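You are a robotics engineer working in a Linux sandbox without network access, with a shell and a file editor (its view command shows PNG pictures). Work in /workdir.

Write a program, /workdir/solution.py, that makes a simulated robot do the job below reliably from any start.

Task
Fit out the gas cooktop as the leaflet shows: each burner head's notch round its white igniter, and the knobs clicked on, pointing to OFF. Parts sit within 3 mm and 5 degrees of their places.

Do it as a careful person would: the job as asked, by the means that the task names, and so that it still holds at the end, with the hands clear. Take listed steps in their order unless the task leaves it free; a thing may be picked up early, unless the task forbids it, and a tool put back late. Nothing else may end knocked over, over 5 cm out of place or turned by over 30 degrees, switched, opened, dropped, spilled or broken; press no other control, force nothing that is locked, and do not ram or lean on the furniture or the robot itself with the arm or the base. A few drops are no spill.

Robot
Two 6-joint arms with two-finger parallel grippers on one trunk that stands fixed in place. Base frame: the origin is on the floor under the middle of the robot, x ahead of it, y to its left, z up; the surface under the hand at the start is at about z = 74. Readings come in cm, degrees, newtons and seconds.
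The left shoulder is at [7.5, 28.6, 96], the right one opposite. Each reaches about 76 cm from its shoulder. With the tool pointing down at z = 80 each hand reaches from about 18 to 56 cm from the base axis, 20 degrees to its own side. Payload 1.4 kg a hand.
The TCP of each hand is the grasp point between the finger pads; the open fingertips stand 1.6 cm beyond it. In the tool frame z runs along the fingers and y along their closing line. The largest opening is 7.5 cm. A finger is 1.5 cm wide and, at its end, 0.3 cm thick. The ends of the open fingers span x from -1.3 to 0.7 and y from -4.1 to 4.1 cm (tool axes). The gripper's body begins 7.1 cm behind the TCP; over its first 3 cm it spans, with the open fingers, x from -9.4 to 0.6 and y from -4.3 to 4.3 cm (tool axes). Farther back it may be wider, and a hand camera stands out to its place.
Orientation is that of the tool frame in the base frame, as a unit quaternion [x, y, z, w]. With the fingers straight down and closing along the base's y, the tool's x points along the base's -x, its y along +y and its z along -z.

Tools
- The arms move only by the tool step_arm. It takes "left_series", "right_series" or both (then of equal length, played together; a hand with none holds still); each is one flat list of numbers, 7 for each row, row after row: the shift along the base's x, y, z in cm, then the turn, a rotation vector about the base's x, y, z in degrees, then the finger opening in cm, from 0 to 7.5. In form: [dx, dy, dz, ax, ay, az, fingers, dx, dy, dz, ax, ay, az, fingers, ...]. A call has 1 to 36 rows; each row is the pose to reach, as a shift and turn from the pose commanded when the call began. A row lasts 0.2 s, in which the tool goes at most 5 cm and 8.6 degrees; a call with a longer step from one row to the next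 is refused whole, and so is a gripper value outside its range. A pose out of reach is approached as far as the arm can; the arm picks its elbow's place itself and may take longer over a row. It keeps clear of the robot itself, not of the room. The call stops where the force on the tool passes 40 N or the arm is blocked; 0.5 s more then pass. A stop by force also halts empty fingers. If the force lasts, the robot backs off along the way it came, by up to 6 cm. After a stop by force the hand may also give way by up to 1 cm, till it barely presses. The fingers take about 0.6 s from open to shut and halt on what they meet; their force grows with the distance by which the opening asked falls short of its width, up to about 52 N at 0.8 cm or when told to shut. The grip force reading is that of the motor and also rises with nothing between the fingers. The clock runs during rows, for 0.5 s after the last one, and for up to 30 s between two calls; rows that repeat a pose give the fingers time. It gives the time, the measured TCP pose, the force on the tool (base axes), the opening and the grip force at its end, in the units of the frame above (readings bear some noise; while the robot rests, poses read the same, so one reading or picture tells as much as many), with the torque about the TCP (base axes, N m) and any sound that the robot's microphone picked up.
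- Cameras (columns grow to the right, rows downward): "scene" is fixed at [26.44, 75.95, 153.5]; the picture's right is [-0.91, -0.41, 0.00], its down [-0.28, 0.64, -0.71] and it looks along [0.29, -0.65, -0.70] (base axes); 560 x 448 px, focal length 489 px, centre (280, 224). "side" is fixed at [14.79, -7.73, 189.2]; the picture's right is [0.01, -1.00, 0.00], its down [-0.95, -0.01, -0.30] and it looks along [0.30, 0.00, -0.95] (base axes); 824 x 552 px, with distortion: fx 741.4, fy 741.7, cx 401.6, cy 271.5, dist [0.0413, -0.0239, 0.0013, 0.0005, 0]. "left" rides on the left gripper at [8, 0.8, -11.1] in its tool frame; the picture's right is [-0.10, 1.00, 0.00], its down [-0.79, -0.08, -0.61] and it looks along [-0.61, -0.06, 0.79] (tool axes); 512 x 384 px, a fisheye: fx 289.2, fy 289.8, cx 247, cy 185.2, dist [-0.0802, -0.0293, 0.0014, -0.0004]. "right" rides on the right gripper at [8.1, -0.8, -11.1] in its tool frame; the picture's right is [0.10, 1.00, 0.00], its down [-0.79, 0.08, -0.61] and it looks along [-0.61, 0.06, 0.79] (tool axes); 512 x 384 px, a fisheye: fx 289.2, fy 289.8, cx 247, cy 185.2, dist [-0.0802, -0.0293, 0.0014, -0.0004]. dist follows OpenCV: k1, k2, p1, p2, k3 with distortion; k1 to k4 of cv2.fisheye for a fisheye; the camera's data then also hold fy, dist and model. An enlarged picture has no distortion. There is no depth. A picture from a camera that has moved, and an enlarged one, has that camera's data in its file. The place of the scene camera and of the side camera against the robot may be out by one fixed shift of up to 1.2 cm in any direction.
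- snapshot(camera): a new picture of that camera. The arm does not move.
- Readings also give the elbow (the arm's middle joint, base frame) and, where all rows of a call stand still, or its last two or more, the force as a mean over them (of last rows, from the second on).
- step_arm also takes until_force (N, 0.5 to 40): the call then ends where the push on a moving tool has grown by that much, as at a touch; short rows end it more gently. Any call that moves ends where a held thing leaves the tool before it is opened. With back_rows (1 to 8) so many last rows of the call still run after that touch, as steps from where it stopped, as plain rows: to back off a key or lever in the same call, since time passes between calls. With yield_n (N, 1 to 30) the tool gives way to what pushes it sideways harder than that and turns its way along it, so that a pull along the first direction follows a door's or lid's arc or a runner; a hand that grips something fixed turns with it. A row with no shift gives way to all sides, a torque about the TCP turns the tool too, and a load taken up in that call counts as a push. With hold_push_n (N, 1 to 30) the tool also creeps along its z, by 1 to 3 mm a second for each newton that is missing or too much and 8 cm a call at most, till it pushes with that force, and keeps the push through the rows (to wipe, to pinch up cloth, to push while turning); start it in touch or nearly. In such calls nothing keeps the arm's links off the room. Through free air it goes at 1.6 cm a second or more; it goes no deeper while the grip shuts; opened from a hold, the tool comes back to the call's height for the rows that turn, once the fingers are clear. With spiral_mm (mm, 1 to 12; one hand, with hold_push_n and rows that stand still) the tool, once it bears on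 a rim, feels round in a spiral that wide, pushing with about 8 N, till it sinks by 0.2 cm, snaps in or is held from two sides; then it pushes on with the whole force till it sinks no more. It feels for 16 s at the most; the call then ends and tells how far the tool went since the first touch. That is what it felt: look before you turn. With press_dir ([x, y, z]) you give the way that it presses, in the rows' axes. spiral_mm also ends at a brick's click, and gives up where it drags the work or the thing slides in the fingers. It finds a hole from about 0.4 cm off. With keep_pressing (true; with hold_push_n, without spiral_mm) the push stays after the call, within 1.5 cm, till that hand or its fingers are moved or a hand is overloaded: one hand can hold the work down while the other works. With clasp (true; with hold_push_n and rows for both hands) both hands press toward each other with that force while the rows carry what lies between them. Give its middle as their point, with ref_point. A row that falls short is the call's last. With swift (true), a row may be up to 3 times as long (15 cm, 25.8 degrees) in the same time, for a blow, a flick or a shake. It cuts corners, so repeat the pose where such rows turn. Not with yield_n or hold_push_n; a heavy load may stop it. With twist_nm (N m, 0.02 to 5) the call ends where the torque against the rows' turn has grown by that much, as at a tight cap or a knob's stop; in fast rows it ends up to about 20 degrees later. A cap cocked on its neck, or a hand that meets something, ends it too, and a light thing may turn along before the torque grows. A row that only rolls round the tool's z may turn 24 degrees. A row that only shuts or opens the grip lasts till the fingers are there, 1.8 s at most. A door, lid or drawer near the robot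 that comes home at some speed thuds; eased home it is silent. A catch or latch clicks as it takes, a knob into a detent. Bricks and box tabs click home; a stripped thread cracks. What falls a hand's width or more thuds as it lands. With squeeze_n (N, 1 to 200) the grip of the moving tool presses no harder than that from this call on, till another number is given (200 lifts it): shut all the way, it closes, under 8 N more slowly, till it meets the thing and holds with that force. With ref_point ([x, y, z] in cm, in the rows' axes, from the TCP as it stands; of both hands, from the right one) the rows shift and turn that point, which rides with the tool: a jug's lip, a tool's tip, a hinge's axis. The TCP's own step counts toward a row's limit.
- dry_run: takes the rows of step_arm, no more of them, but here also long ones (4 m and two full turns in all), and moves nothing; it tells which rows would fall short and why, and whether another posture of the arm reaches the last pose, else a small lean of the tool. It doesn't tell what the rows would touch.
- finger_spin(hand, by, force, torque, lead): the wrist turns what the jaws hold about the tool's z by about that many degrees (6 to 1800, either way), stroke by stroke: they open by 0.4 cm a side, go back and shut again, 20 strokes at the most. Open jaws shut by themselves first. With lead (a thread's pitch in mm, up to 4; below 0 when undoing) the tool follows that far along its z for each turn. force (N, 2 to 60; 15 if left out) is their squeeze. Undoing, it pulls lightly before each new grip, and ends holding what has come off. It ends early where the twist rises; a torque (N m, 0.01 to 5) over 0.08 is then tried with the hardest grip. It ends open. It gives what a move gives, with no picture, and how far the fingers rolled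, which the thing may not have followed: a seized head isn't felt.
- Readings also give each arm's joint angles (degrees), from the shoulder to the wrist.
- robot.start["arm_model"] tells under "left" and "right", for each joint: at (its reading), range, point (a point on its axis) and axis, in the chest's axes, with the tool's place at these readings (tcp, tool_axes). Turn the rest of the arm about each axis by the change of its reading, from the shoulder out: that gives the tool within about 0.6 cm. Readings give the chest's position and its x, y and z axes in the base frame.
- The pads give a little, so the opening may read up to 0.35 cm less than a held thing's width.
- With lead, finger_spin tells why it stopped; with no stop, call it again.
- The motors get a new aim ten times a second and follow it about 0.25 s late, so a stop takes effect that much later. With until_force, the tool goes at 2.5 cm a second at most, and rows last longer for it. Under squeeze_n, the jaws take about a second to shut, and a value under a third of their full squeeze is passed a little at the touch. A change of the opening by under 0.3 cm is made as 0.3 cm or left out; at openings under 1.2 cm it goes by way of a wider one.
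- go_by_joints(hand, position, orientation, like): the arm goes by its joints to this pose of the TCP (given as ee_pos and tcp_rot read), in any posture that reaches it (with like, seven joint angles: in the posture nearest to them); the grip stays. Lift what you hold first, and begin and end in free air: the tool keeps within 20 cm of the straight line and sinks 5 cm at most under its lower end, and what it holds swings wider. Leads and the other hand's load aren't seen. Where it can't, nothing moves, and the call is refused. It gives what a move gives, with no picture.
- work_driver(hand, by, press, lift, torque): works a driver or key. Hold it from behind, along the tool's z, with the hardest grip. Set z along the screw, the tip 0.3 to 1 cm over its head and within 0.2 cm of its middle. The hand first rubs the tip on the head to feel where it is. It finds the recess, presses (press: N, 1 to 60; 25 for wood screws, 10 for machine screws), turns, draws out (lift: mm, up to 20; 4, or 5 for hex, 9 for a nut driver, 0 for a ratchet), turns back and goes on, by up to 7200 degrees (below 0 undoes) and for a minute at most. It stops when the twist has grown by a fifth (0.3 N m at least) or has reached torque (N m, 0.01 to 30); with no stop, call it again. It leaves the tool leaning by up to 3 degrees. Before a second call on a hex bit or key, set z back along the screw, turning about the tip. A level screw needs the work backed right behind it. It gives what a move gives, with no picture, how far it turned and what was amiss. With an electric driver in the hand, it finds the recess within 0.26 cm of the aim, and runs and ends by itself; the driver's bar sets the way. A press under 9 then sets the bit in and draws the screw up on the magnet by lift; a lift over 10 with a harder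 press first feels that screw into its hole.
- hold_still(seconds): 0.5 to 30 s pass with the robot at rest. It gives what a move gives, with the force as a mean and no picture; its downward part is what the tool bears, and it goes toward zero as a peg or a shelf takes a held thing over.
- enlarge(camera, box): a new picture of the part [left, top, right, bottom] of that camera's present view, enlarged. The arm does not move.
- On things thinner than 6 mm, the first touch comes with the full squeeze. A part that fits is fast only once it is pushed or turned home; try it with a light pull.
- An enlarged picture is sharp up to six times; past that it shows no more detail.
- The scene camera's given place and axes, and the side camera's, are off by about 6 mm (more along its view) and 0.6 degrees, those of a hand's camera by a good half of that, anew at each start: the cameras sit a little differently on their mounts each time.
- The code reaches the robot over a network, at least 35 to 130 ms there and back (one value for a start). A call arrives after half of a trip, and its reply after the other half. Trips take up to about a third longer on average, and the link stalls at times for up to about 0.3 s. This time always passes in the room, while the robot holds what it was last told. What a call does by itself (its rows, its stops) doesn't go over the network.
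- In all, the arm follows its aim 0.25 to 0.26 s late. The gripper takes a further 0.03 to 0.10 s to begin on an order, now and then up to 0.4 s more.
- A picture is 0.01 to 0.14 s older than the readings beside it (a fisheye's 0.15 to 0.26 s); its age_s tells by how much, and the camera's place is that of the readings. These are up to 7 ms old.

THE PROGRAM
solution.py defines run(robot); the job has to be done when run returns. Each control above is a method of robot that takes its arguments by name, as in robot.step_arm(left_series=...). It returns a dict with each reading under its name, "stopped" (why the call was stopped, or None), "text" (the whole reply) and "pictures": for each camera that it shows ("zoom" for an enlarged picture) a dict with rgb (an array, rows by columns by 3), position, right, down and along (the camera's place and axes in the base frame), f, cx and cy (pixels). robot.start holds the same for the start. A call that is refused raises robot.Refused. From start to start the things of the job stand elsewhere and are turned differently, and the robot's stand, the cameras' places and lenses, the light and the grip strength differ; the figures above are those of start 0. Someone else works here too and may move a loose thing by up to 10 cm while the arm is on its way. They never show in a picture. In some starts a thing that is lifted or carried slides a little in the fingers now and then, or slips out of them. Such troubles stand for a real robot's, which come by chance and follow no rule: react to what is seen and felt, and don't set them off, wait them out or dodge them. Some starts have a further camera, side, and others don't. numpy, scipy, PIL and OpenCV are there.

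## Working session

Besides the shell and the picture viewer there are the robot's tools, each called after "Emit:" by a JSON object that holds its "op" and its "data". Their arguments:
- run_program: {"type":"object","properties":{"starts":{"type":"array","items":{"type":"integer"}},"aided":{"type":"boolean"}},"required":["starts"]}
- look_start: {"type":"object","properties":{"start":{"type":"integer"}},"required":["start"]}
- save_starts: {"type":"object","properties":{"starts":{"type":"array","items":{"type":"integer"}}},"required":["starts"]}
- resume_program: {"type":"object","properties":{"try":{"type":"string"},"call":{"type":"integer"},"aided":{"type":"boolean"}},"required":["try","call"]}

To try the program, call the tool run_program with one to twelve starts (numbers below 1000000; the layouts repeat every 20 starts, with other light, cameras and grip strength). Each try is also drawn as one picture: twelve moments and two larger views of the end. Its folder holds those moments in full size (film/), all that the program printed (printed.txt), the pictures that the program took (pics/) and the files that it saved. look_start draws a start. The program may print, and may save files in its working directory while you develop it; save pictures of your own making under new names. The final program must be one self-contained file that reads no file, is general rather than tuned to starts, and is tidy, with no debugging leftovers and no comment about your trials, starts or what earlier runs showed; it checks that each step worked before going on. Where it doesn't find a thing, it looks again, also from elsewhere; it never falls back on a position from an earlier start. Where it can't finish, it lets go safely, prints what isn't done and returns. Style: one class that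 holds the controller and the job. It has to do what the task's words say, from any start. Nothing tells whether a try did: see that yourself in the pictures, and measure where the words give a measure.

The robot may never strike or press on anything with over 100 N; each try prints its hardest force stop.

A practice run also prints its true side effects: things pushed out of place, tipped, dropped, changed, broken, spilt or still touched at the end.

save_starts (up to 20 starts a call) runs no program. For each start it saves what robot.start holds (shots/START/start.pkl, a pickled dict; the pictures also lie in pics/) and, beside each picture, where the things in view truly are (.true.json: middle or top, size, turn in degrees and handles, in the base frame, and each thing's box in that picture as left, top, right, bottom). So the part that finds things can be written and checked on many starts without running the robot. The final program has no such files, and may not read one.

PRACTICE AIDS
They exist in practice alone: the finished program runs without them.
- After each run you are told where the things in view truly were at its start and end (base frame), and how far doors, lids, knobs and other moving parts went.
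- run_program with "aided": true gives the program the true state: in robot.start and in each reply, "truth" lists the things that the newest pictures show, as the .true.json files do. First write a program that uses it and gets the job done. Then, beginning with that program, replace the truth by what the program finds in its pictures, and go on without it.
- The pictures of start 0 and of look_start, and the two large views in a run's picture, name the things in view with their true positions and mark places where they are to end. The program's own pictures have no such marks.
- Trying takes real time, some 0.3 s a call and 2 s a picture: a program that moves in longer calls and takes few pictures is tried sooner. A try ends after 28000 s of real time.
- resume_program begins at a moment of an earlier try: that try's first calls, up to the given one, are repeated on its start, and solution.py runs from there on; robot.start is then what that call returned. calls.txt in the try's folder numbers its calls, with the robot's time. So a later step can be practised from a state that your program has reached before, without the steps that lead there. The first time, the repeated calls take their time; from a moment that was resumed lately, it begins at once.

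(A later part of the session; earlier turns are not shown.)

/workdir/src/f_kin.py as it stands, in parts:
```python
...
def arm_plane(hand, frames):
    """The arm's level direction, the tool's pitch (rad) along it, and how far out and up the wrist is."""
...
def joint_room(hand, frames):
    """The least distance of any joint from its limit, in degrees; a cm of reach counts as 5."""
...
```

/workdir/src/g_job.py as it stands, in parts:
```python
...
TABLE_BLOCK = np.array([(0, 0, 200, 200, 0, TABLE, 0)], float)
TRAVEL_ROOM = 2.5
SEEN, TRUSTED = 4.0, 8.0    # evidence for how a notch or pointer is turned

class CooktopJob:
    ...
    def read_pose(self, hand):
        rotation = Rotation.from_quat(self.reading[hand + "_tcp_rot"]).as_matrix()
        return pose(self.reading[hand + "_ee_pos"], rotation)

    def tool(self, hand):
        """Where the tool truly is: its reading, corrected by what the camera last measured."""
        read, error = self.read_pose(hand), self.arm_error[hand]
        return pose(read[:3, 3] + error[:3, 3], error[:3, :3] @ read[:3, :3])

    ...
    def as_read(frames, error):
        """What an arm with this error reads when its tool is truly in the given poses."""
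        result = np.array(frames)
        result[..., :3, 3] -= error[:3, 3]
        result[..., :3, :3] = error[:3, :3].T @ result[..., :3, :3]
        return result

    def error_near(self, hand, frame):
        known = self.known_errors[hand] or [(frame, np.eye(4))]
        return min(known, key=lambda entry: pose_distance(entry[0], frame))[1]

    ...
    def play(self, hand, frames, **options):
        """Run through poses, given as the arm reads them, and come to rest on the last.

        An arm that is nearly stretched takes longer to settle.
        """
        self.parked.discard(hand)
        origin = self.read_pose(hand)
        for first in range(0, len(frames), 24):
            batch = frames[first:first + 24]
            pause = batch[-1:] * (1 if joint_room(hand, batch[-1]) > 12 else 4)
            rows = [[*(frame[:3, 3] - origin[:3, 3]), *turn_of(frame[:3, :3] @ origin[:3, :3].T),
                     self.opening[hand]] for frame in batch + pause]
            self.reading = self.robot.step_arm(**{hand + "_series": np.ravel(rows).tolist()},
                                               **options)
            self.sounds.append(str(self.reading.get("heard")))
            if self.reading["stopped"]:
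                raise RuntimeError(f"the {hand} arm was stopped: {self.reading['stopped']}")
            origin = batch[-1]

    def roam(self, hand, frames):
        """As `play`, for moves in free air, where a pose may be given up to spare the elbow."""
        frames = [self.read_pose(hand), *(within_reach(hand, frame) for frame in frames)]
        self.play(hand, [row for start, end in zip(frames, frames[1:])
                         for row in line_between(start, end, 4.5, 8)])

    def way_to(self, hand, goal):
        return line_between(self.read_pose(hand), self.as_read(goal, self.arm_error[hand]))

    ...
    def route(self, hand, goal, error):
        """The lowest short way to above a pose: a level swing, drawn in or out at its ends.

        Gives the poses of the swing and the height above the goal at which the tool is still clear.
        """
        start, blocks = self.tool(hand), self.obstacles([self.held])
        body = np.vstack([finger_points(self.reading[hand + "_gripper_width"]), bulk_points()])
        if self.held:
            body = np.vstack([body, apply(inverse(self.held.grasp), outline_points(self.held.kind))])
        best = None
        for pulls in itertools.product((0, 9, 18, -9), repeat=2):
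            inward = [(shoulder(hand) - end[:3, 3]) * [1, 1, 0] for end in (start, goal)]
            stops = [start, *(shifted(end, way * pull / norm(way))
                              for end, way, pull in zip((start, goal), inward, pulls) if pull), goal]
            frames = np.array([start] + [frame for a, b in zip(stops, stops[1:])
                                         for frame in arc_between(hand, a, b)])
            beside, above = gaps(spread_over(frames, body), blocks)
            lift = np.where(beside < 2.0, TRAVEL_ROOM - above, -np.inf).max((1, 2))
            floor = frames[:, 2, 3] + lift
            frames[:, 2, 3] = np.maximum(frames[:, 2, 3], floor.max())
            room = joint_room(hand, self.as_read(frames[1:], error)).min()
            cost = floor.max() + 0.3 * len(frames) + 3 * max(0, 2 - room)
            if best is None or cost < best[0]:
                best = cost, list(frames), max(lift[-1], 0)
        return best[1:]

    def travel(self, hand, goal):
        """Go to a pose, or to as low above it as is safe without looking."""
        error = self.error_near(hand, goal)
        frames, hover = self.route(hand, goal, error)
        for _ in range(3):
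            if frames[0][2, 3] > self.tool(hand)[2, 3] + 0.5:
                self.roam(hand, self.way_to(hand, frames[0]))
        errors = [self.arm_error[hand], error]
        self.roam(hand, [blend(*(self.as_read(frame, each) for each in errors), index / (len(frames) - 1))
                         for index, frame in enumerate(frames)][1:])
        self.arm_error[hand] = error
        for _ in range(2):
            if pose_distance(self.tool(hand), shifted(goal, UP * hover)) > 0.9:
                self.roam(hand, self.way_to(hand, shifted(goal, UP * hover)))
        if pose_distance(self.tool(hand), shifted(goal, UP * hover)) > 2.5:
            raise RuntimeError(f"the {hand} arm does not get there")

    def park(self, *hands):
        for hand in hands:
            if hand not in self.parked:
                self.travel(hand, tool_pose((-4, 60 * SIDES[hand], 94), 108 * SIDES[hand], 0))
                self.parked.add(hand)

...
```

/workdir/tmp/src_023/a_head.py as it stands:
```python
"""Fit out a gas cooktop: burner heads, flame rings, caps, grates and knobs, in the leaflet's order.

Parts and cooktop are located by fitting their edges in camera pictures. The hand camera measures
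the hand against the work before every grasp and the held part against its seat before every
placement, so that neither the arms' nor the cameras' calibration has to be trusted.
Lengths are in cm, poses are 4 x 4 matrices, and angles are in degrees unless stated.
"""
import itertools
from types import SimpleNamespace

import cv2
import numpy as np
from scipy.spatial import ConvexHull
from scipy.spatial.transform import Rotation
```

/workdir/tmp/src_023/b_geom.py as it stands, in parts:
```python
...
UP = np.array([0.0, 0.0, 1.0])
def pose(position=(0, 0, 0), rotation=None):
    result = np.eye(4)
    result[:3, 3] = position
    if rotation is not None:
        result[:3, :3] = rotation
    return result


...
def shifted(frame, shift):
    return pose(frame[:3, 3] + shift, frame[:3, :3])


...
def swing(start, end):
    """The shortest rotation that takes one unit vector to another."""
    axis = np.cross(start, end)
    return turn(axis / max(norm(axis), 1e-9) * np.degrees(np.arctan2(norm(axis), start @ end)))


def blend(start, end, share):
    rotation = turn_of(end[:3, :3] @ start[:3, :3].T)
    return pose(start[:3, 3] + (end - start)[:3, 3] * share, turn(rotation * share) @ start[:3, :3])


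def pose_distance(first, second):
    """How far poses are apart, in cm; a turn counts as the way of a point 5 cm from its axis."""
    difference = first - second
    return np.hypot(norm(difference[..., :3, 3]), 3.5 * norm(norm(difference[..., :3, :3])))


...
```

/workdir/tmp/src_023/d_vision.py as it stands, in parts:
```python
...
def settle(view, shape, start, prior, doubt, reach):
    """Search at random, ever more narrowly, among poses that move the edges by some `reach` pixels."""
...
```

```bash
cd /workdir && cat src/c_shape.py src/e_models.py
```

```text
# ---------------------------------------------------------------------------------------------
# Shapes and the edges that they show
# ---------------------------------------------------------------------------------------------

RING = np.array([turn(UP * angle)[0] for angle in range(0, 360, 30)])


def make_shape(lathes=(), solids=(), lines=(), notch=None):
    """Build a shape.

    lathes: (x, y, profile) with a profile of (radius, z) corners, turned about a vertical axis.
    solids: convex bodies, each given by its corners; they only hide edges.
    lines: straight edges as pairs of points.
    notch: (root radius, half width) of a slot cut into the lathes on their -x side.
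    """
    circles, cones = [], []
    for x, y, profile in lathes:
        circles += [(x, y, r, z) for r, z in profile if r > 0]
        cones += [(x, y, *a, *b) for a, b in zip(profile, profile[1:])]
    shape = SimpleNamespace(circles=np.array(circles, float).reshape(-1, 4),
                            cones=np.array(cones, float).reshape(-1, 6),
                            solids=[hull_solid(corners) for corners in solids],
                            lines=np.array(lines, float).reshape(-1, 2, 3), notch=notch)
    shape.points = np.vstack([*(RING * r + [x, y, z] for x, y, r, z in circles), *shape.lines, *solids])
    shape.corners = box_corners(shape.points.min(0), shape.points.max(0))
    shape.middle = shape.corners.mean(0)
    return shape


def box_corners(low, high):
    return np.array(list(itertools.product(*zip(low, high))), float)


def box_edges(low, high):
    return [(a, b) for a, b in itertools.combinations(box_corners(low, high), 2)
            if np.sum(a != b) == 1]


def hull_solid(corners):
    faces = np.unique(ConvexHull(corners).equations.round(6), axis=0)
    return faces[:, :3], -faces[:, 3]


def around(shape, frame, margin):
    """Points that enclose a shape, with a margin."""
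    half = shape.corners[-1] - shape.middle
    if len(shape.circles) and np.ptp(shape.circles[:, :2], axis=0).max() == 0:
        rim = shape.middle + RING * (half + margin)
        return apply(frame, np.vstack([rim + UP * side * (half[2] + margin / 2) for side in (-1, 1)]))
    return apply(frame, box_corners(shape.corners[0] - margin, shape.corners[-1] + margin))


def height_span(shape, frame):
    heights = apply(frame, shape.points)[:, 2]
    return heights.min(), heights.max()


def resting(shape, point, rotation):
    """The pose in which a shape, turned as given, stands on level ground at a point."""
    frame = pose(-rotation @ shape.middle * [1, 1, 0], rotation)
    return shifted(frame, point - UP * height_span(shape, frame)[0])


def middle_of(shape, frame):
    return apply(frame, shape.middle)


def turned_over(shape, frame):
    return frame @ pose(2 * shape.middle * UP, turn([180, 0, 0]))


def polygon_edges(corners):
    return list(zip(corners, corners[1:] + corners[:1]))


def in_notch(shape, x, y):
    root, half_width = shape.notch
    return (x < 0.01 - root) & (np.abs(y) < half_width + 0.01)


def hidden(shape, points, eye, slack=0.03):
    """Tell for each point whether the shape lies between it and the eye (in the shape's frame)."""
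    rays = eye - points
    length = norm(rays)[:, None]
    rays = rays / length
    result = np.zeros(len(points), bool)
    with np.errstate(divide="ignore", invalid="ignore"):
        if len(shape.cones):
            cx, cy, r0, z0, r1, z1 = shape.cones.T
            px, py, pz = points[:, :1] - cx, points[:, 1:2] - cy, points[:, 2:] - z0
            dx, dy, dz = rays[:, :1], rays[:, 1:2], rays[:, 2:]
            flat = z0 == z1
            slope = np.where(flat, 0, (r1 - r0) / (z1 - z0))
            radius, growth = r0 + slope * pz, slope * dz
            a = dx * dx + dy * dy - growth * growth
            b = px * dx + py * dy - radius * growth
            root = np.sqrt(b * b - a * (px * px + py * py - radius * radius))
            for sign in (-1, 1):
                way = np.where(flat, -pz / dz, (sign * root - b) / a)
                x, y = px + way * dx, py + way * dy
                share = np.where(flat, (np.hypot(x, y) - r0) / (r1 - r0),
                                 (pz + way * dz) / (z1 - z0))
                hit = (way > slack) & (way < length) & (share >= 0) & (share <= 1)
                if shape.notch:
                    hit &= ~in_notch(shape, x, y)
                result |= hit.any(1)
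        for normals, offsets in shape.solids:
            rate = rays @ normals.T + 1e-12
            way = (offsets - points @ normals.T) / rate
            enter = np.where(rate < 0, way, 0).max(1)
            leave = np.where(rate > 0, way, length).min(1)
            result |= leave > np.maximum(enter, 0) + slack
    return result


def cone_outlines(cones, eye):
    """The straight lines along which the eye sees the cones' sides turn away."""
    cx, cy, r0, z0, r1, z1 = cones[np.abs(cones[:, 3] - cones[:, 5]) > 0.1].T
    cosine = (r0 + (r1 - r0) / (z1 - z0) * (eye[2] - z0)) / np.hypot(eye[0] - cx, eye[1] - cy)
    lines = []
    for sign in (-1, 1):
        angle = np.arctan2(eye[1] - cy, eye[0] - cx) + sign * np.arccos(np.clip(cosine, -1, 1))
        ends = [np.c_[cx + r * np.cos(angle), cy + r * np.sin(angle), z]
                for r, z in ((r0, z0), (r1, z1))]
        lines.append(np.stack(ends, 1)[np.abs(cosine) < 1])
    return np.concatenate(lines)


def spread(lengths, spacing, least):
    """Evenly spaced samples on several curves: each one's curve and its share of that curve."""
    counts = np.maximum(least, np.round(lengths / spacing)).astype(int)
    index = np.repeat(np.arange(len(counts)), counts)
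    return index, (np.arange(len(index)) - (np.cumsum(counts) - counts)[index] + 0.5) / counts[index]


def edge_samples(shape, eye, pixel, spacing):
    """Points and tangents on all edges, about `spacing` pixels apart; a pixel spans `pixel` rad."""
    x, y, r, z = shape.circles.T
    index, share = spread(2 * np.pi * r / norm(np.c_[x, y, z] - eye), spacing * pixel, 10)
    cos, sin = np.cos(2 * np.pi * share), np.sin(2 * np.pi * share)
    points = np.c_[x[index] + r[index] * cos, y[index] + r[index] * sin, z[index]]
    tangents = np.c_[-sin, cos, 0 * cos]
    lines = np.concatenate([cone_outlines(shape.cones, eye), shape.lines])
    along = lines[:, 1] - lines[:, 0]
    sight = lines.mean(1) - eye
    index, share = spread(norm(np.cross(along, sight)) / norm(sight) ** 2, spacing * pixel, 0)
    turned = len(points) + np.searchsorted(index, len(lines) - len(shape.lines))
    points = np.vstack([points, lines[index, 0] + along[index] * share[:, None]])
    tangents = np.vstack([tangents, along[index] / norm(along[index])[:, None]])
    keep = np.ones(len(points), bool)
    if shape.notch:
        keep[:turned] = ~in_notch(shape, points[:turned, 0], points[:turned, 1])
    return points[keep], tangents[keep]



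# ---------------------------------------------------------------------------------------------
# The cooktop, its parts and its surroundings
#
# The cooktop's frame lies on its plate, between the burners, with x to the back and y to the
# left. A part's frame lies at the middle of its foot and is parallel to the cooktop's when the
# part is in place. Obstacles are upright blocks: rows of x, y, half length, half width, corner
# radius and top.
# ---------------------------------------------------------------------------------------------

TABLE = 74.0
PLATE = 3.6
BURNERS = {"large": (10.0, 0.0), "small": (-10.0, 0.6)}    # y, and by how much its radii are less
STEMS = [(-12.35, 4.5), (-12.35, -4.5)]
FEET = list(itertools.product((7.4, -7.4), repeat=2))


def make_kind(name, shape, width, height, grips, blocks=None, yaws=None, reversible=False):
    """A kind of part.

    grips: (x, y, fingertip height, cost) of the places where the fingers take it.
    yaws: the turns in which it fits its seat; any turn will do if left out.
    reversible: it is the same upside down.
    """
    return SimpleNamespace(name=name, shape=shape, width=width, height=height, grips=grips,
                           yaws=yaws, reversible=reversible, is_round=blocks is None,
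                           blocks=np.array(blocks or [(0, 0, 0, 0, width / 2, height)], float))


def head_kind(size):
    less = BURNERS[size][1]
    rim, boss, root, half = 2.8 - less, 2.0 - less, 2.2 - less, 0.45
    mouth = np.sqrt(rim ** 2 - half ** 2)
    notch = [(-mouth, half), (-root, half), (-root, -half), (-mouth, -half)]
    lines = [((*a, z), (*b, z)) for a, b in zip(notch, notch[1:]) for z in (1, 2)]
    lines += [((*corner, 1), (*corner, 2)) for corner in notch]
    profile = [(0, 0), (0.77, 0), (0.91, 0.14), (0.91, 1), (rim - 0.04, 1), (rim, 1.04),
               (rim, 1.95), (rim - 0.05, 2), (boss, 2), (boss, 2.35), (boss - 0.15, 2.5), (0, 2.5)]
    shape = make_shape([(0, 0, profile)], lines=lines, notch=(root, half))
    return make_kind(size + " burner head", shape, 2 * rim, 2.5, [(0, 0, 0.7, 0)], yaws=[0])


def ring_kind(size):
    rim, bore = np.array([2.7, 2.065]) - BURNERS[size][1]
    profile = [(bore, 0.1), (bore + 0.1, 0), (rim, 0), (rim, 1.25), (rim - 0.05, 1.3),
               (bore + 0.1, 1.3), (bore, 1.2), (bore, 0.1)]
    return make_kind(size + " flame ring", make_shape([(0, 0, profile)]), 2 * rim, 1.3,
                     [(0, 0, 0.3, 0)], reversible=True)


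def cap_kind(size):
    rim, plug = np.array([2.85, 2.01]) - BURNERS[size][1]
    profile = [(0, 0), (plug - 0.15, 0), (plug, 0.15), (plug, 0.6), (rim - 0.05, 0.6), (rim, 0.65),
               (rim, 1.2), (rim - 0.2, 1.4), (0, 1.4)]
    return make_kind(size + " burner cap", make_shape([(0, 0, profile)]), 2 * rim, 1.4,
                     [(0, 0, 0.4, 0)])


def knob_kind():
    profile = [(0, 1.3), (0.37, 1.3), (0.37, 0.13), (0.5, 0), (1.8, 0), (1.8, 1.25), (1.67, 1.39),
               (1.7, 1.45), (1.7, 2.2), (1.5, 2.4), (0, 2.4)]
    pointer = [(x, y, 2.436) for x, y in ((0.09, 0.145), (1.52, 0.145), (1.52, -0.145), (0.09, -0.145))]
    shape = make_shape([(0, 0, profile)], lines=polygon_edges(pointer))
    grips = [(0, 0, 0.35, 0), (0, 0, 1.3, 2), (0.15, 0, 1.65, 6), (0.4, 0, 1.85, 12), (0.5, 0, 2, 25)]
    return make_kind("control knob", shape, 3.6, 2.4, grips, yaws=[0])


def grate_kind():
    quarter = [((7.03, -7.77, 1.0), (7.77, 7.77, 1.81)), ((7.03, -0.314, 1.81), (7.77, 0.314, 5.69)),
               ((1.84, -0.314, 4.81), (7.77, 0.314, 5.69))]
    boxes = [np.array(box) @ np.round(turn(UP * yaw)) for box in quarter for yaw in range(0, 360, 90)]
    feet = [(x, y, [(0, 0), (0.3, 0), (0.39, 0.1), (0.39, 1.0)]) for x, y in FEET]
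    shape = make_shape(feet, [box_corners(*box) for box in boxes],
                       [edge for box in boxes for edge in box_edges(*box)])
    grips = [(-2.4, 0, 4.55, 0), (-4.6, 0, 4.55, 1.5), (-6.9, 0, 4.3, 4),
             (-4.2, 7.4, 0.65, 9), (-4.2, -7.4, 0.65, 9)]
    blocks = [(0, 0, 7.8, 7.8, 0, 1.8), (0, 0, 7.8, 0.3, 0, 5.8), (0, 0, 0.3, 7.8, 0, 5.8)]
    return make_kind("burner grate", shape, 0.63, 5.8, grips, blocks, [0, 90, 180, 270])


def cooktop_kind(with_plate):
    """The cooktop; its plate's rounded border helps to find it but would blur a close fit."""
    lathes, lines, blocks = [], [], [(-3, 0, 12.05, 19.95, 0, 0), (-3, 0, 11.5, 19.4, 0, 0.2)]
    cup = [(0.95, 0), (0.95, 0.36), (0.735, 0.36), (0.55, 0.18), (0.55, 0)]
    for y, less in BURNERS.values():
        lathes += [(0, y, [(4 - less, 0.02), (1.99 - less, 0.02), (1.99 - less, 1.05),
                           (1.95 - less, 1.09), (1.17, 1.09), (0.97, 0.89), (0.97, 0.02)]),
                   (less - 2.6, y, [(0.247, 0.02), (0.247, 1.89), (0.14, 2), (0, 2)])]
        lathes += [(x, y + aside, cup) for x, aside in FEET]
        blocks += [(0, y, 0, 0, 2 - less, 1.1), (less - 2.6, y, 0, 0, 0.25, 2)]
    for x, y in STEMS:
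        lathes.append((x, y, [(0.36, 0), (0.36, 1.38), (0, 1.38)]))
        lines.append(((x + 0.24, y - 0.26, 1.38), (x + 0.24, y + 0.26, 1.38)))
        lines += polygon_edges([(-10.22, y + 0.43, 0), (-9.47, y, 0), (-10.22, y - 0.43, 0)])
        blocks.append((x, y, 0, 0, 0.4, 1.4))
    if with_plate:
        lines += polygon_edges([(-15.05, 19.95, 0), (9.05, 19.95, 0), (9.05, -19.95, 0),
                                (-15.05, -19.95, 0)])
    return make_kind("cooktop", make_shape(lathes, lines=lines), 40, 2, [], blocks)


def strip_kind():
    box = (-1.8, -7, 0), (1.8, 7, 1.1)
    lines = box_edges(*box)
    for y in (4.2, -4.2):
        lines += polygon_edges(list(0.98 * RING + [0, y, 1.1]))
    return make_kind("wooden strip", make_shape(solids=[box_corners(*box)], lines=lines), 14, 1.1,
                     [], [(0, 0, 1.8, 7, 0, 1.1)], [0, 180])


def leaflet_kind():
    """The leaflet with the borders of its panels; it leans back from its frame's y axis."""
    slope = turn([0, 30, 0])
    lines = polygon_edges([(0, 21.2, 0), (0, 21.2, 30), (0, -21.2, 30), (0, -21.2, 0)])
    lines += [((0, y, 0.8), (0, y, 27)) for y in np.linspace(-20.25, 20.25, 5)]
    lines += [((0, -20.25, z), (0, 20.25, z)) for z in (0.8, 13.9, 27)]
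    steps = [(up * slope[0, 2] + 6, 0, 6, 21.2, 0, (up + 3) * slope[2, 2]) for up in range(0, 30, 3)]
    return make_kind("leaflet", make_shape(lines=np.array(lines) @ slope.T), 42.4, 26, [], steps)


COOKTOP, COOKTOP_OUTLINE = cooktop_kind(False), cooktop_kind(True)
COOKTOP_BODY = make_shape(solids=[box_corners((-15, -19.9, -0.5), (9, 19.9, -0.15))])
STRIP, LEAFLET, KNOB, GRATE = strip_kind(), leaflet_kind(), knob_kind(), grate_kind()
HEADS, RINGS, CAPS = ({size: make(size) for size in BURNERS}
                      for make in (head_kind, ring_kind, cap_kind))
ROUND_KINDS = [*HEADS.values(), *RINGS.values(), *CAPS.values(), KNOB]
```

```bash
cd /workdir && cat src/d_vision.py
```

```text
# ---------------------------------------------------------------------------------------------
# Fitting shapes to pictures
# ---------------------------------------------------------------------------------------------

YAWS = np.arange(0, 360, 2.0)
CLEAR = 0.5    # the share of its edges by which a thing is seen beyond doubt
ALIKE = 0.33   # the likeness by which a thing is known that lies any way up


def camera_frame(picture):
    axes = np.column_stack([picture["right"], picture["down"], picture["along"]])
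    return pose(picture["position"], Rotation.from_matrix(axes).as_matrix())


def make_view(picture, frame, screens=()):
    """Prepare an undistorted picture for fitting; screens are (shape, pose) pairs in the way."""
    rgb = np.asarray(picture["rgb"])
    return SimpleNamespace(rgb=rgb, frame=frame, f=picture["f"], size=np.array(rgb.shape[1::-1]),
                           centre=np.array([picture["cx"], picture["cy"]]) - 0.5,
                           screens=list(screens), known=np.zeros(rgb.shape[:2], bool), cache={})


def gradients(view):
    """Colour gradients, in units of the weakest edge worth trusting."""
    if "gradients" not in view.cache:
        tone = view.rgb.astype(np.float32)
        level = cv2.GaussianBlur(tone.mean(2), (0, 0), 6)[..., None] + 20
        tone = cv2.GaussianBlur(tone, (0, 0), 0.8)
        gx, gy = (cv2.Sobel(tone, cv2.CV_32F, *order, scale=1 / 8) / level
                  for order in ((1, 0), (0, 1)))
        grain = np.percentile(np.sqrt((gx * gx + gy * gy).sum(2))[::3, ::3], 40)
        floor = np.float32(max(0.02, 3.5 * grain))
        view.cache["gradients"] = gx / floor, gy / floor
    return view.cache["gradients"]


def project(view, points):
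    local = apply(inverse(view.frame), points)
    return local[..., :2] / np.maximum(local[..., 2:], 1e-3) * view.f + view.centre


def sight_lines(view, pixels):
    flat = (np.asarray(pixels, float) - view.centre) / view.f
    rays = np.concatenate([flat, np.ones_like(flat[..., :1])], -1) @ view.frame[:3, :3].T
    return rays / norm(rays)[..., None]


def along_sight(view, point, height):
    """Where the line of sight through a point reaches a height."""
    eye = view.frame[:3, 3]
    return eye + (point - eye) * (height - eye[2]) / (point[2] - eye[2])


def screened(view, points):
    """Tell for each point whether one of the view's screens hides it."""
    result = np.zeros(len(points), bool)
    for shape, frame in view.screens:
        back = inverse(frame)
        result |= hidden(shape, apply(back, points), apply(back, view.frame[:3, 3]))
    return result


def visible_edges(view, shape, frame, spacing=5.0, border=3):
    """Points and tangents (in the shape's frame) of the edges that the view should show."""
    eye = apply(inverse(frame), view.frame[:3, 3])
    points, tangents = edge_samples(shape, eye, 1 / view.f, spacing)
    placed = apply(frame, points)
    pixels = project(view, placed)
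    keep = np.all((pixels > border) & (pixels < view.size - 1 - border), 1)
    keep &= (placed - view.frame[:3, 3]) @ view.frame[:3, 2] > 3
    keep[keep] = ~hidden(shape, points[keep], eye)
    keep[keep] = ~screened(view, placed[keep])
    return points[keep], tangents[keep]


def edge_pixels(view, frame, points, tangents):
    """Picture positions and unit normals of edge samples."""
    pixels = project(view, apply(frame, points))
    along = project(view, apply(frame, points + 0.01 * tangents)) - pixels
    return pixels, along[:, ::-1] * [1, -1] / np.maximum(norm(along), 1e-9)[:, None]


def edge_rates(view, frame, points, normals):
    """How fast edge samples move along their normals as the shape shifts and turns (in rad)."""
    to_camera = inverse(view.frame) @ frame
    local = apply(to_camera, points)
    slope = np.c_[normals, -np.sum(normals * local[:, :2], 1) / local[:, 2]]
    slope = slope * view.f / local[:, 2:] @ to_camera[:3, :3]
    return np.c_[slope, np.cross(points, slope)]


def edges_along(view, pixels, normals, span):
    """Rightly oriented edges at each pixel within `span` along each normal.

    Gives their exact offsets and how clear they are (0 to 1; 0 where there is none).
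    """
    offsets = np.arange(-span - 1, span + 2.0)
    grid = (pixels[:, None] + normals[:, None] * offsets[:, None]).astype(np.float32)
    gx, gy = (cv2.remap(part, grid, None, cv2.INTER_LINEAR) for part in gradients(view))
    nx, ny = normals[:, None, :1], normals[:, None, 1:]
    strength = norm(gx * nx + gy * ny) - 1.2 * norm(gy * nx - gx * ny)
    before, here, after = strength[:, :-2], strength[:, 1:-1], strength[:, 2:]
    clarity = np.where((here >= before) & (here > after) & (here > 0.3), here / (abs(here) + 1), 0)
    bend = np.minimum(before + after - 2 * here, -1e-6)
    return offsets[1:-1] + np.clip(0.5 * (before - after) / bend, -0.5, 0.5), clarity


def nearest_edges(view, pixels, normals, reach):
    """Offset along each normal to the likeliest edge, and how clear that edge is."""
    offsets, clarity = edges_along(view, pixels, normals, int(np.ceil(2.5 * reach)))
    pick = np.arange(len(pixels)), np.argmax(clarity * np.exp(-0.5 * (offsets / reach) ** 2), 1)
    return offsets[pick], clarity[pick]


def edge_support(view, shape, frame):
    """Pixels and normals of the edge samples that should show, and how well each does (0 to 1)."""
    points, tangents = visible_edges(view, shape, frame)
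    if len(points) == 0:
        return np.zeros((0, 2)), np.zeros((0, 2)), np.zeros(0)
    pixels, normals = edge_pixels(view, frame, points, tangents)
    offset, clarity = nearest_edges(view, pixels, normals, 1.0)
    return pixels, normals, np.minimum(1.5 * clarity, 1) * np.exp(-0.5 * (offset / 0.9) ** 2)


def known_edges(view, things, sheet):
    """A mask of where the view shows the edges of known things, or the print on a sheet."""
    mask = np.zeros(view.size[::-1], np.uint8)
    corners = project(view, apply(sheet.pose, 1.07 * sheet.kind.shape.lines[:4, 0]))
    cv2.fillConvexPoly(mask, np.clip(corners, -1e4, 1e4).astype(np.int32), 1)
    for thing in things:
        points = visible_edges(view, thing.kind.shape, thing.pose, 2.0)[0]
        mask[tuple(np.round(project(view, apply(thing.pose, points)).T[::-1]).astype(int))] = 1
    return cv2.dilate(mask, np.ones((5, 5), np.uint8)) > 0


def likeness(view, shape, frame):
    """How well a pose is borne out: 0 for chance and about 1 at best.

    The outline has to show all round, and the edges within it tell which way up the shape lies.
    Edges of the things that the view knows count for nothing.
    """
    pixels, normals, support = edge_support(view, shape, frame)
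    fresh = ~view.known[tuple(np.round(pixels.T[::-1]).astype(int))]
    outline = ConvexHull(project(view, apply(frame, shape.points)))
    beyond = pixels @ outline.equations[:, :2].T + outline.equations[:, 2]
    inside = beyond.max(1) < -1.5
    outward = np.sign(np.sum(normals * outline.equations[beyond.argmax(1), :2], 1))
    sectors = np.floor(np.arctan2(*normals.T * outward) * 6 / np.pi)
    outer = sum(np.mean(((support - 0.4) * fresh)[~inside & (sectors == sector)])
                for sector in np.unique(sectors[~inside])) / 12
    inner = np.sum((support - 0.25) * fresh * inside) / max(inside.sum(), outline.area / 10)
    return min(outer + inner, 5 * outer)


def deviation(prior, frame):
    away = inverse(prior) @ frame
    return np.r_[away[:3, 3], np.radians(turn_of(away[:3, :3]))]


def stiffness_of(doubt):
    return 1 / np.r_[doubt[:3], np.radians(doubt[3:])] ** 2


def stepped(frame, step):
    return frame @ pose(step[:3], turn(np.degrees(step[3:])))


def refine(view, shape, start, prior, doubt, reaches=(4, 2.5, 1.5, 1.0)):
    """Fit a shape's pose to the nearest edges of a view.

    The fit begins at `start` and is held near `prior` by `doubt`: the expected errors along
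    (cm) and about (degrees) the shape's own axes.
    """
    frame, stiffness = start, stiffness_of(doubt)
    for reach in reaches:
        points, tangents = visible_edges(view, shape, frame)
        for _ in range(3 if len(points) else 0):
            pixels, normals = edge_pixels(view, frame, points, tangents)
            offset, clarity = nearest_edges(view, pixels, normals, reach)
            rates = edge_rates(view, frame, points, normals)
            weight = (clarity / (1 + (offset / (0.6 * reach)) ** 2) / reach) ** 2
            frame = stepped(frame, np.linalg.solve(
                np.diag(stiffness) + rates.T @ (rates * weight[:, None]),
                rates.T @ (weight * offset) - stiffness * deviation(prior, frame)))
    support = edge_support(view, shape, frame)[2]
    return SimpleNamespace(pose=frame, score=support.sum() / max(len(support), 25),
                           count=support.sum())


def settle(view, shape, start, prior, doubt, reach):
    """Search at random, ever more narrowly, among poses that move the edges by some `reach` pixels."""
    points, tangents = visible_edges(view, shape, start, 8.0)
    if len(points) < 8:
        return start
    pixels, normals = edge_pixels(view, start, points, tangents)
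    rates, stiffness = edge_rates(view, start, points, normals), stiffness_of(doubt)
    span = int(3 * reach)
    support = np.minimum(1.5 * edges_along(view, pixels, normals, span)[1], 1)
    support = np.pad(support, ((0, 0), (1, 1)))
    rows = np.arange(len(points)) * support.shape[1] + span + 1.5
    random, steps, away = np.random.default_rng(0), np.zeros((1, 6)), deviation(prior, start)
    for size, keep in zip(reach * np.array([1, 0.6, 0.35, 0.2]), (40, 20, 10, 1)):
        slack = max(size / 3.5, 1)
        near = np.max([np.roll(support, by, 1) * np.exp(-0.5 * (by / slack) ** 2)
                       for by in range(-int(2 * slack), int(2 * slack) + 1)], 0).ravel()
        scatter = np.linalg.inv(4 * rates.T @ rates / len(points) / size ** 2 + np.diag(stiffness))
        draws = random.normal(size=(1500, 6)) @ np.linalg.cholesky(scatter).T
        steps = np.vstack([steps, draws + steps[random.integers(len(steps), size=len(draws))]])
        scores = near[(np.clip(steps @ rates.T, -span - 1, span + 1) + rows).astype(int)].mean(1)
        steps = steps[np.argsort(0.002 * (away + steps) ** 2 @ stiffness - scores)[:keep]]
    return stepped(start, steps[0])


def convincing(fit, guess):
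    """A weak fit, as of a dark part in shadow, counts only where the part was expected."""
    return fit.score > CLEAR or (fit.score > 0.33 and pose_distance(fit.pose, guess) < 0.5)


def merit(fit):
    """Rewards a fit for the edges that it explains and charges it for those that are missing."""
    return fit.count * (1 - 0.5 / max(fit.score, 0.01))


def orientation_field(view, shrink):
    """Edge directions in a reduced picture, as doubled-angle vectors; clear edges all count alike."""
    if "edges" not in view.cache:
        gx, gy = gradients(view)
        xx, yy, xy = (gx * gx).sum(2), (gy * gy).sum(2), (gx * gy).sum(2)
        angle, strength = np.arctan2(2 * xy, xx - yy) / 2, np.sqrt(xx + yy)
        across = np.dstack([np.cos(angle), np.sin(angle)])
        grid = np.dstack(np.meshgrid(*map(np.arange, view.size))).astype(np.float32)
        flanks = [cv2.remap(strength, grid + side * across, None, cv2.INTER_LINEAR) for side in (1, -1)]
        crest = (strength >= np.maximum(*flanks)) & ~view.known
        view.cache["edges"] = np.dstack([xx - yy, 2 * xy]) * (crest / (xx + yy + 1.5))[..., None]
    if shrink not in view.cache:
        field = cv2.GaussianBlur(view.cache["edges"], (0, 0), 0.8 * shrink) * 2.5 * shrink
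        field = field[shrink // 2::shrink, shrink // 2::shrink]
        view.cache[shrink] = field / np.maximum(norm(field), 1)[..., None]
    return view.cache[shrink]


def slide_match(field, pixels, normals, reach, shrink, peaks=1):
    """Slide edge samples over a field by up to `reach` pixels; give the best (score, shift)."""
    span = int(reach / shrink) + 1
    cells = np.round((pixels - shrink // 2) / shrink).astype(int)
    keep = np.all((cells > -span) & (cells < np.array(field.shape[1::-1]) + span), 1)
    if keep.sum() < 12:
        return []
    cells, normals = cells[keep] + 2 * span, normals[keep]
    low, high = cells.min(0), cells.max(0) + 1
    template = np.zeros((*(high - low)[::-1], 2), np.float32)
    template[cells[:, 1] - low[1], cells[:, 0] - low[0]] = np.c_[
        normals[:, 0] ** 2 - normals[:, 1] ** 2, 2 * normals.prod(1)]
    field = cv2.copyMakeBorder(field, *[2 * span] * 4, cv2.BORDER_CONSTANT)
    window = field[low[1] - span:high[1] + span, low[0] - span:high[0] + span]
    scores = cv2.matchTemplate(window, template, cv2.TM_CCORR) * keep.mean() / np.sum(template ** 2)
    found = []
    for _ in range(peaks):
        _, score, _, place = cv2.minMaxLoc(scores)
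        cv2.circle(scores, place, 5, -1.0, -1)
        found.append((score, (np.array(place) - span) * shrink))
    return found


def find(view, shape, guess, doubt, tries=40):
    """Fit a shape that may lie well off the guess: by some 2.5 times the doubt.

    Outlines of varied distance and orientation are slid over the view, and the best are followed up.
    """
    doubt, eye = np.asarray(doubt, float), view.frame[:3, 3]
    sight = apply(guess, shape.middle) - eye
    reach = 2.5 * doubt[:3].max() * view.f / min(norm(sight), 40) + 6
    reach = min(reach, 0.35 * view.size.min())
    shrink = int(np.clip(reach / 20, 2, 5))
    points, tangents = visible_edges(view, shape, guess, 2.0 * shrink, -reach / 2)
    draws = np.random.default_rng(0).normal(size=(tries if len(points) else 0, 6)) * doubt
    matches = []
    for draw in draws * np.linspace(0, 1, len(draws))[:, None] ** 0.3 * 1.3:
        frame = guess @ pose(draw[:3], turn(draw[3:]))
        pixels, normals = edge_pixels(view, frame, points, tangents)
        middle = pixels.mean(0)
        for score, shift in slide_match(orientation_field(view, shrink), pixels, normals, reach, shrink):
            rotation = swing(*sight_lines(view, [middle, middle + shift]))
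            matches.append((score, pose(eye - rotation @ eye, rotation) @ frame))
    starts, outlines = [], []
    for _, frame in sorted(matches, key=lambda match: -match[0]):
        outline = project(view, apply(frame, points))
        if len(starts) < 7 and all(norm(outline - other).mean() > 2 * shrink for other in outlines):
            starts.append(frame)
            outlines.append(outline)
    fits = []
    for start in starts[:2] + [guess] + starts[2:]:
        start = settle(view, shape, start, guess, doubt, 3 * shrink)
        fits.append(refine(view, shape, start, guess, doubt))
        fits.sort(key=lambda fit: -fit.score)
        if len(fits) > 1 and fits[1].score > max(0.6, fits[0].score - 0.01):
            return fits[0]
    start = settle(view, shape, fits[0].pose, guess, doubt, 4 * shrink)
    return max(fits[0], refine(view, shape, start, guess, doubt), key=lambda fit: fit.score)


def plan_view(view, centre, half_size, scale):
    """Redraw a picture as seen straight down from its camera, at `scale` pixels per cm."""
    eye = view.frame[:3, 3]
    size = int(2 * half_size * scale)
    picture = {"rgb": np.zeros((size, size, 3)), "f": scale * (eye[2] - centre[2]),
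               "cx": size / 2 - scale * (centre[0] - eye[0]),
               "cy": size / 2 + scale * (centre[1] - eye[1])}
    plan = make_view(picture, pose(eye, np.diag([1.0, -1.0, -1.0])))
    rays = sight_lines(plan, np.dstack(np.meshgrid(np.arange(size), np.arange(size))))
    grid = project(view, eye + 100 * rays).astype(np.float32)
    plan.rgb = cv2.remap(view.rgb, grid, None, cv2.INTER_LINEAR, borderMode=cv2.BORDER_REPLICATE)
    return plan


def scan(plan, shape, frames, reach, peaks, streaks=True):
    """The likeliest (score, pose) of a shape within `reach` cm, sideways, of each of some poses.

    Streaks, such as wood grain, pass for a disc seen edge-on unless they are taken out.
    """
    field, matches = orientation_field(plan, 2), []
    if not streaks:
        field = field - cv2.GaussianBlur(field, (0, 0), 6)
    for frame in frames:
        edges = edge_pixels(plan, frame, *visible_edges(plan, shape, frame, 3.0, -plan.size[0]))
        scale = plan.f / (plan.frame[2, 3] - middle_of(shape, frame)[2])
        matches += [(score, shifted(frame, np.r_[shift * [1, -1] / scale, 0]))
                    for score, shift in slide_match(field, *edges, reach * scale, 2, peaks)]
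    return matches


def support_all_round(view, shape, frame, points, tangents):
    """For each of YAWS and each edge sample: whether it should show, and how well it does."""
    rotations = Rotation.from_rotvec(YAWS[:, None] * UP, degrees=True).as_matrix()
    eyes = np.repeat(apply(inverse(frame), view.frame[:3, 3]) @ rotations, len(points), 0)
    shown = ~hidden(shape, np.tile(points, (len(YAWS), 1)), eyes)
    points, tangents = ((vectors @ rotations.transpose(0, 2, 1)).reshape(-1, 3)
                        for vectors in (points, tangents))
    shown &= ~screened(view, apply(frame, points))
    reach = max(1.2, 0.05 * view.f / norm(frame[:3, 3] - view.frame[:3, 3]))
    offset, clarity = nearest_edges(view, *edge_pixels(view, frame, points, tangents), reach)
    support = np.minimum(1.5 * clarity, 1) * np.exp(-0.5 * (offset / reach) ** 2) * shown
    return shown.reshape(len(YAWS), -1), support.reshape(len(YAWS), -1)


def rim_gaps(view, shape, frame):
    """For each of YAWS, the evidence that the rim breaks off where the notch would then be."""
    _, _, radius, z = shape.circles[shape.circles[:, 2] > shape.notch[0]].T
    whole = SimpleNamespace(**{**vars(shape), "notch": None})
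    shown, support = support_all_round(view, whole, frame, np.c_[-radius, 0 * z, z],
                                       np.tile([0.0, 1.0, 0.0], (len(z), 1)))
    half = int(np.degrees(np.arcsin(shape.notch[1] / radius.max())) / YAWS[1])
    shown, support = (np.mean([np.roll(each, by, 0) for by in range(1 - half, half)], 0)
                      for each in (shown, support))
    flanks = np.minimum(*(np.roll(support, side * (2 * half + 1), 0) for side in (1, -1)))
    return 8 * np.sum(0.6 * flanks * shown - support, 1)


def best_yaw(view, shape, frame):
    """Turn a round shape to where its notch or pointer shows; give that pose and the evidence."""
    along = shape.lines[:, 1] - shape.lines[:, 0]
    index, share = spread(norm(along), 0.1, 2)
    points = shape.lines[index, 0] + along[index] * share[:, None]
    shown, support = support_all_round(view, shape, frame, points, along[index])
    evidence = np.sum(support - 0.4 * shown, 1)
    if shape.notch:
        evidence += rim_gaps(view, shape, frame)
    yaw = YAWS[np.argmax(evidence)]
    rival = evidence[np.abs(wrap(YAWS - yaw)) > 30].max()
    return frame @ level_pose((0, 0, 0), yaw), evidence.max() - max(rival, 0)
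```

```bash
cd /workdir && cat src/a_head.py src/b_geom.py src/c_shape.py src/d_vision.py src/e_models.py src/f_kin.py > solution.py && cat >> solution.py <<'E'

def show(t,r):
    F=pose(r['left_ee_pos'],Rotation.from_quat(r['left_tcp_rot']).as_matrix()); o,p,out,up=arm_plane('left',F)
    print(t,r['left_ee_pos'],r['left_joint angles'],'out %.1f up %.1f span %.1f room %.1f'%(out,up,np.hypot(out,up),joint_room('left',F)),[l[:400] for l in r['text'].split('\n') if 'reach' in l]); return o
def run(robot):
    r=robot.start; o=show('start',r)
    rows=lambda ds:[x for d in ds for x in [*d,0,0,0,0]]
    r=robot.step_arm(left_series=rows([UP*1,UP*1,UP*1])); show('rise1',r)
    r=robot.step_arm(left_series=rows([-2*o,-3*o,o,3*o,5*o,5*o,5*o])); show('in-out',r)
    r=robot.step_arm(left_series=rows([2*o,2*o+2*UP,2*o+2*UP])); show('out',r)
E
```

```text
(no output)
```

Emit:
{"op": "resume_program", "data": {"try": "025_start403", "call": 65, "aided": true}}

```text
start 403: the program ran to its end; ended at 105 s after 3 calls; force stops 0; side effects: none; picture: runs/026_start403/film.png
truly, at the start (base frame, cm): large burner head middle [36.6, 14.0, 75.2], turned 34.0 degrees; large flame ring middle [37.7, -27.0, 74.7], turned 99.0 degrees; large burner cap middle [60.4, -14.5, 74.7], turned -36.0 degrees; burner grate middle [65.0, 56.7, 76.9], turned 61.0 degrees; small burner head middle [27.4, 47.8, 75.2], turned 35.0 degrees; small flame ring middle [37.0, -4.6, 74.7], turned -30.0 degrees; small burner cap middle [48.8, -16.8, 74.7], turned 121.0 degrees; burner grate middle [59.9, -31.6, 76.9], turned 86.0 degrees; control knob middle [41.7, 49.6, 75.2], turned 71.0 degrees; control knob middle [28.6, 21.1, 75.2], turned 54.0 degrees
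truly, at the end (base frame, cm): large burner head middle [29.3, 12.8, 75.2], turned 43.0 degrees; large flame ring middle [37.7, -27.0, 74.7], turned 99.0 degrees; large burner cap middle [60.4, -14.5, 74.7], turned -36.0 degrees; burner grate middle [65.0, 56.7, 76.9], turned 61.0 degrees; small burner head middle [27.4, 47.8, 75.2], turned 35.0 degrees; small flame ring middle [37.0, -4.6, 74.7], turned -30.0 degrees; small burner cap middle [48.8, -16.8, 74.7], turned 121.0 degrees; burner grate middle [59.9, -31.6, 76.9], turned 86.0 degrees; control knob middle [41.7, 49.6, 75.2], turned 71.0 degrees; control knob middle [28.6, 21.1, 75.2], turned 54.0 degrees
start [30.3, 17.7, 93.06] [-6.7, 38.4, 0.0, 109.2, 83.2, 32.1, 24.7] out 34.6 up 3.2 span 34.7 room 4.8 ['left hand out of reach, approached as far as the arm can: row 3 (row 3: joint 4 at its end (1 is at the shoulder); short by 1.1 cm and 0.0 degrees)']
rise1 [30.25, 17.59, 93.29] [-6.6, 37.8, 0.0, 109.4, 83.3, 31.9, 24.9] out 34.5 up 3.5 span 34.7 room 4.8 ['left hand out of reach, approached as far as the arm can: row 1 (row 1: joint 4 at its end (1 is at the shoulder); short by 0.7 cm and 0.0 degrees)']
in-out [31.1, 17.46, 93.29] [-6.2, 38.4, 0.0, 107.5, 83.2, 31.5, 26.0] out 35.1 up 3.7 span 35.3 room 4.8 ['left hand out of reach, approached as far as the arm can: row 4 (row 4: joint 4 at its end (1 is at the shoulder); short by 2.2 cm and 0.0 degrees)']
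out [32.07, 17.46, 93.07] [-6.1, 39.6, 0.0, 105.2, 83.1, 31.3, 27.0] out 35.9 up 3.7 span 36.1 room 4.8 ['left hand out of reach, approached as far as the arm can: row 1 (row 1: joint 4 at its end (1 is at the shoulder); short by 1.1 cm and 0.0 degrees)']
```

```bash
cd /workdir && python3 - <<'E'
p='src/g_job.py'; s=open(p).read()
def rep(a,b):
    global s
    assert s.count(a)==1,(s.count(a),a); s=s.replace(a,b)
rep('''        An arm that is nearly stretched takes longer to settle.
''','''        An arm that is nearly stretched takes longer to settle; one that falls short goes no further.
''')
rep('''            origin = batch[-1]

''','''            origin = batch[-1]
            if pose_distance(self.read_pose(hand), origin) > FAR_OFF:
                return

''')
rep('''TRAVEL_ROOM = 2.5
''','''TRAVEL_ROOM = 2.5           # kept free under a hand that moves without looking
FAR_OFF = 6.0               # an arm that stays this far from a pose has met a joint's limit
''')
rep('''            room = joint_room(hand, self.as_read(frames[1:], error)).min()
            cost = floor.max() + 0.3 * len(frames) + 3 * max(0, 2 - room)
''','''            room = joint_room(hand, self.as_read(frames[1:], error))
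            strain = 3 * max(0, 2 - room.min()) + 0.4 * np.clip(6 - room, 0, 4).sum()
            cost = floor.max() + 0.3 * len(frames) + strain
''')
old=s[s.index('    def travel(self'):s.index('    def park(self')]
rep(old,'''    def swing(self, hand, frames, error):
        """Rise to the first pose of a route and follow it, taking on the error expected at its end."""
        for _ in range(3):
            if frames[0][2, 3] > self.tool(hand)[2, 3] + 0.5:
                self.roam(hand, self.way_to(hand, frames[0]))
        errors = self.arm_error[hand], error
        self.roam(hand, [blend(*(self.as_read(frame, each) for each in errors), share)
                         for frame, share in zip(frames, np.linspace(0, 1, len(frames)))][1:])
        self.arm_error[hand] = error

    def travel(self, hand, goal):
        """Go to a pose, or to as low above it as is safe without looking."""
        error = self.error_near(hand, goal)
        for _ in range(4):
            frames, hover = self.route(hand, goal, error)
            self.swing(hand, frames, error)
            if pose_distance(self.tool(hand), frames[-1]) < 2 * FAR_OFF:
                break
        for _ in range(2):
            if 0.9 < pose_distance(self.tool(hand), shifted(goal, UP * hover)):
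                self.roam(hand, self.way_to(hand, shifted(goal, UP * hover)))
        if pose_distance(self.tool(hand), shifted(goal, UP * hover)) > 2.5:
            raise RuntimeError(f"the {hand} arm does not get there")

''')
open(p,'w').write(s)
E
grep -n 'swing' src/*.py | cut -c1-120
```

```text
src/b_geom.py:62:def swing(start, end):
src/d_vision.py:284:            rotation = swing(*sight_lines(view, [middle, middle + shift]))
src/f_kin.py:235:    """Poses that swing round the arm's base from one pose to another; the first is left out."""
src/g_job.py:171:        """The lowest short way to above a pose: a level swing, drawn in or out at its ends.
src/g_job.py:173:        Gives the poses of the swing and the height above the goal at which the tool is still clear.
src/g_job.py:197:    def swing(self, hand, frames, error):
src/g_job.py:212:            self.swing(hand, frames, error)
```

```bash
cd /workdir && python3 - <<'E'
p='src/g_job.py'; s=open(p).read()
def rep(a,b):
    global s
    assert s.count(a)==1,(s.count(a),a); s=s.replace(a,b)
rep('    def swing(self, hand, frames, error):','    def follow(self, hand, frames, error):')
old=s[s.index('        for _ in range(4):\n            frames, hover'):s.index('    def park(self')]
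rep(old,'''        for _ in range(4):
            frames, hover = self.route(hand, goal, error)
            self.follow(hand, frames, error)
            if pose_distance(self.tool(hand), frames[-1]) < FAR_OFF:
                above = shifted(goal, UP * hover)
                for _ in range(2):
                    if pose_distance(self.tool(hand), above) > 0.9:
                        self.roam(hand, self.way_to(hand, above))
                if pose_distance(self.tool(hand), above) < 2.5:
                    return
                break
        raise RuntimeError(f"the {hand} arm does not get there")

''')
open(p,'w').write(s)
E
grep -n 'leaflet\|LEAFLET' src/g_job.py | cut -c1-130; grep -h -A3 'locate_leaflet' runs/02[0-5]*/notes.txt | grep 'find leaflet' | awk '{print $4}' | sort | uniq -c | head -8
```

```text
46:        self.cooktop, self.leaflet, self.strip = map(self.new_thing, (COOKTOP, LEAFLET, STRIP))
165:        things = [self.cooktop, self.leaflet, self.strip, *self.parts]
294:        view.known = known_edges(view, [cooktop, *things], self.leaflet)
341:    def locate_leaflet(self, camera):
343:        view = self.photograph(camera, around(LEAFLET.shape, guess, 5))
344:        fit = find(view, LEAFLET.shape, guess, [2.5, 2, 0.1, 0.3, 0.5, 5], 80)
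346:            self.leaflet.pose = fit.pose
443:        barred = np.vstack([blocks_of(self.leaflet), blocks_of(self.cooktop)[:0 if thing.fallen else 1]])
1057:            if self.register(camera) and self.leaflet.pose is None:
1058:                self.locate_leaflet(camera)
1063:                    if self.leaflet.pose is None:
1064:                        self.locate_leaflet(hand)
1068:        if self.leaflet.pose is None:
1069:            self.leaflet.pose = self.cooktop.pose @ pose((10, 0, -PLATE))
      1 s0.47
      4 s0.52
      1 s0.55
      2 s0.56
      1 s0.58
      2 s0.62
      2 s0.64
      2 s0.65
```

```bash
cd /workdir && for f in runs/0{18,20,21,22,23,25}*/notes.txt; do grep -A1 'locate_leaflet' $f | grep -o 'locate_leaflet [a-z]*\|s0\.[0-9]* c[0-9]*' | tr '\n' ' ' | sed 's/locate_leaflet //g'; echo; done | sort | awk '{k=$1" "NF; n[k]++; if(NF>3||$2<"s0.56")print} END{for(k in n)print k,n[k]}'
```

```text
scene s0.47 c166 
scene s0.52 c203 
scene s0.52 c204 
scene s0.52 c204 
scene s0.52 c204 
scene s0.55 c259 
scene 3 30
left 3 1
side 3 15
```

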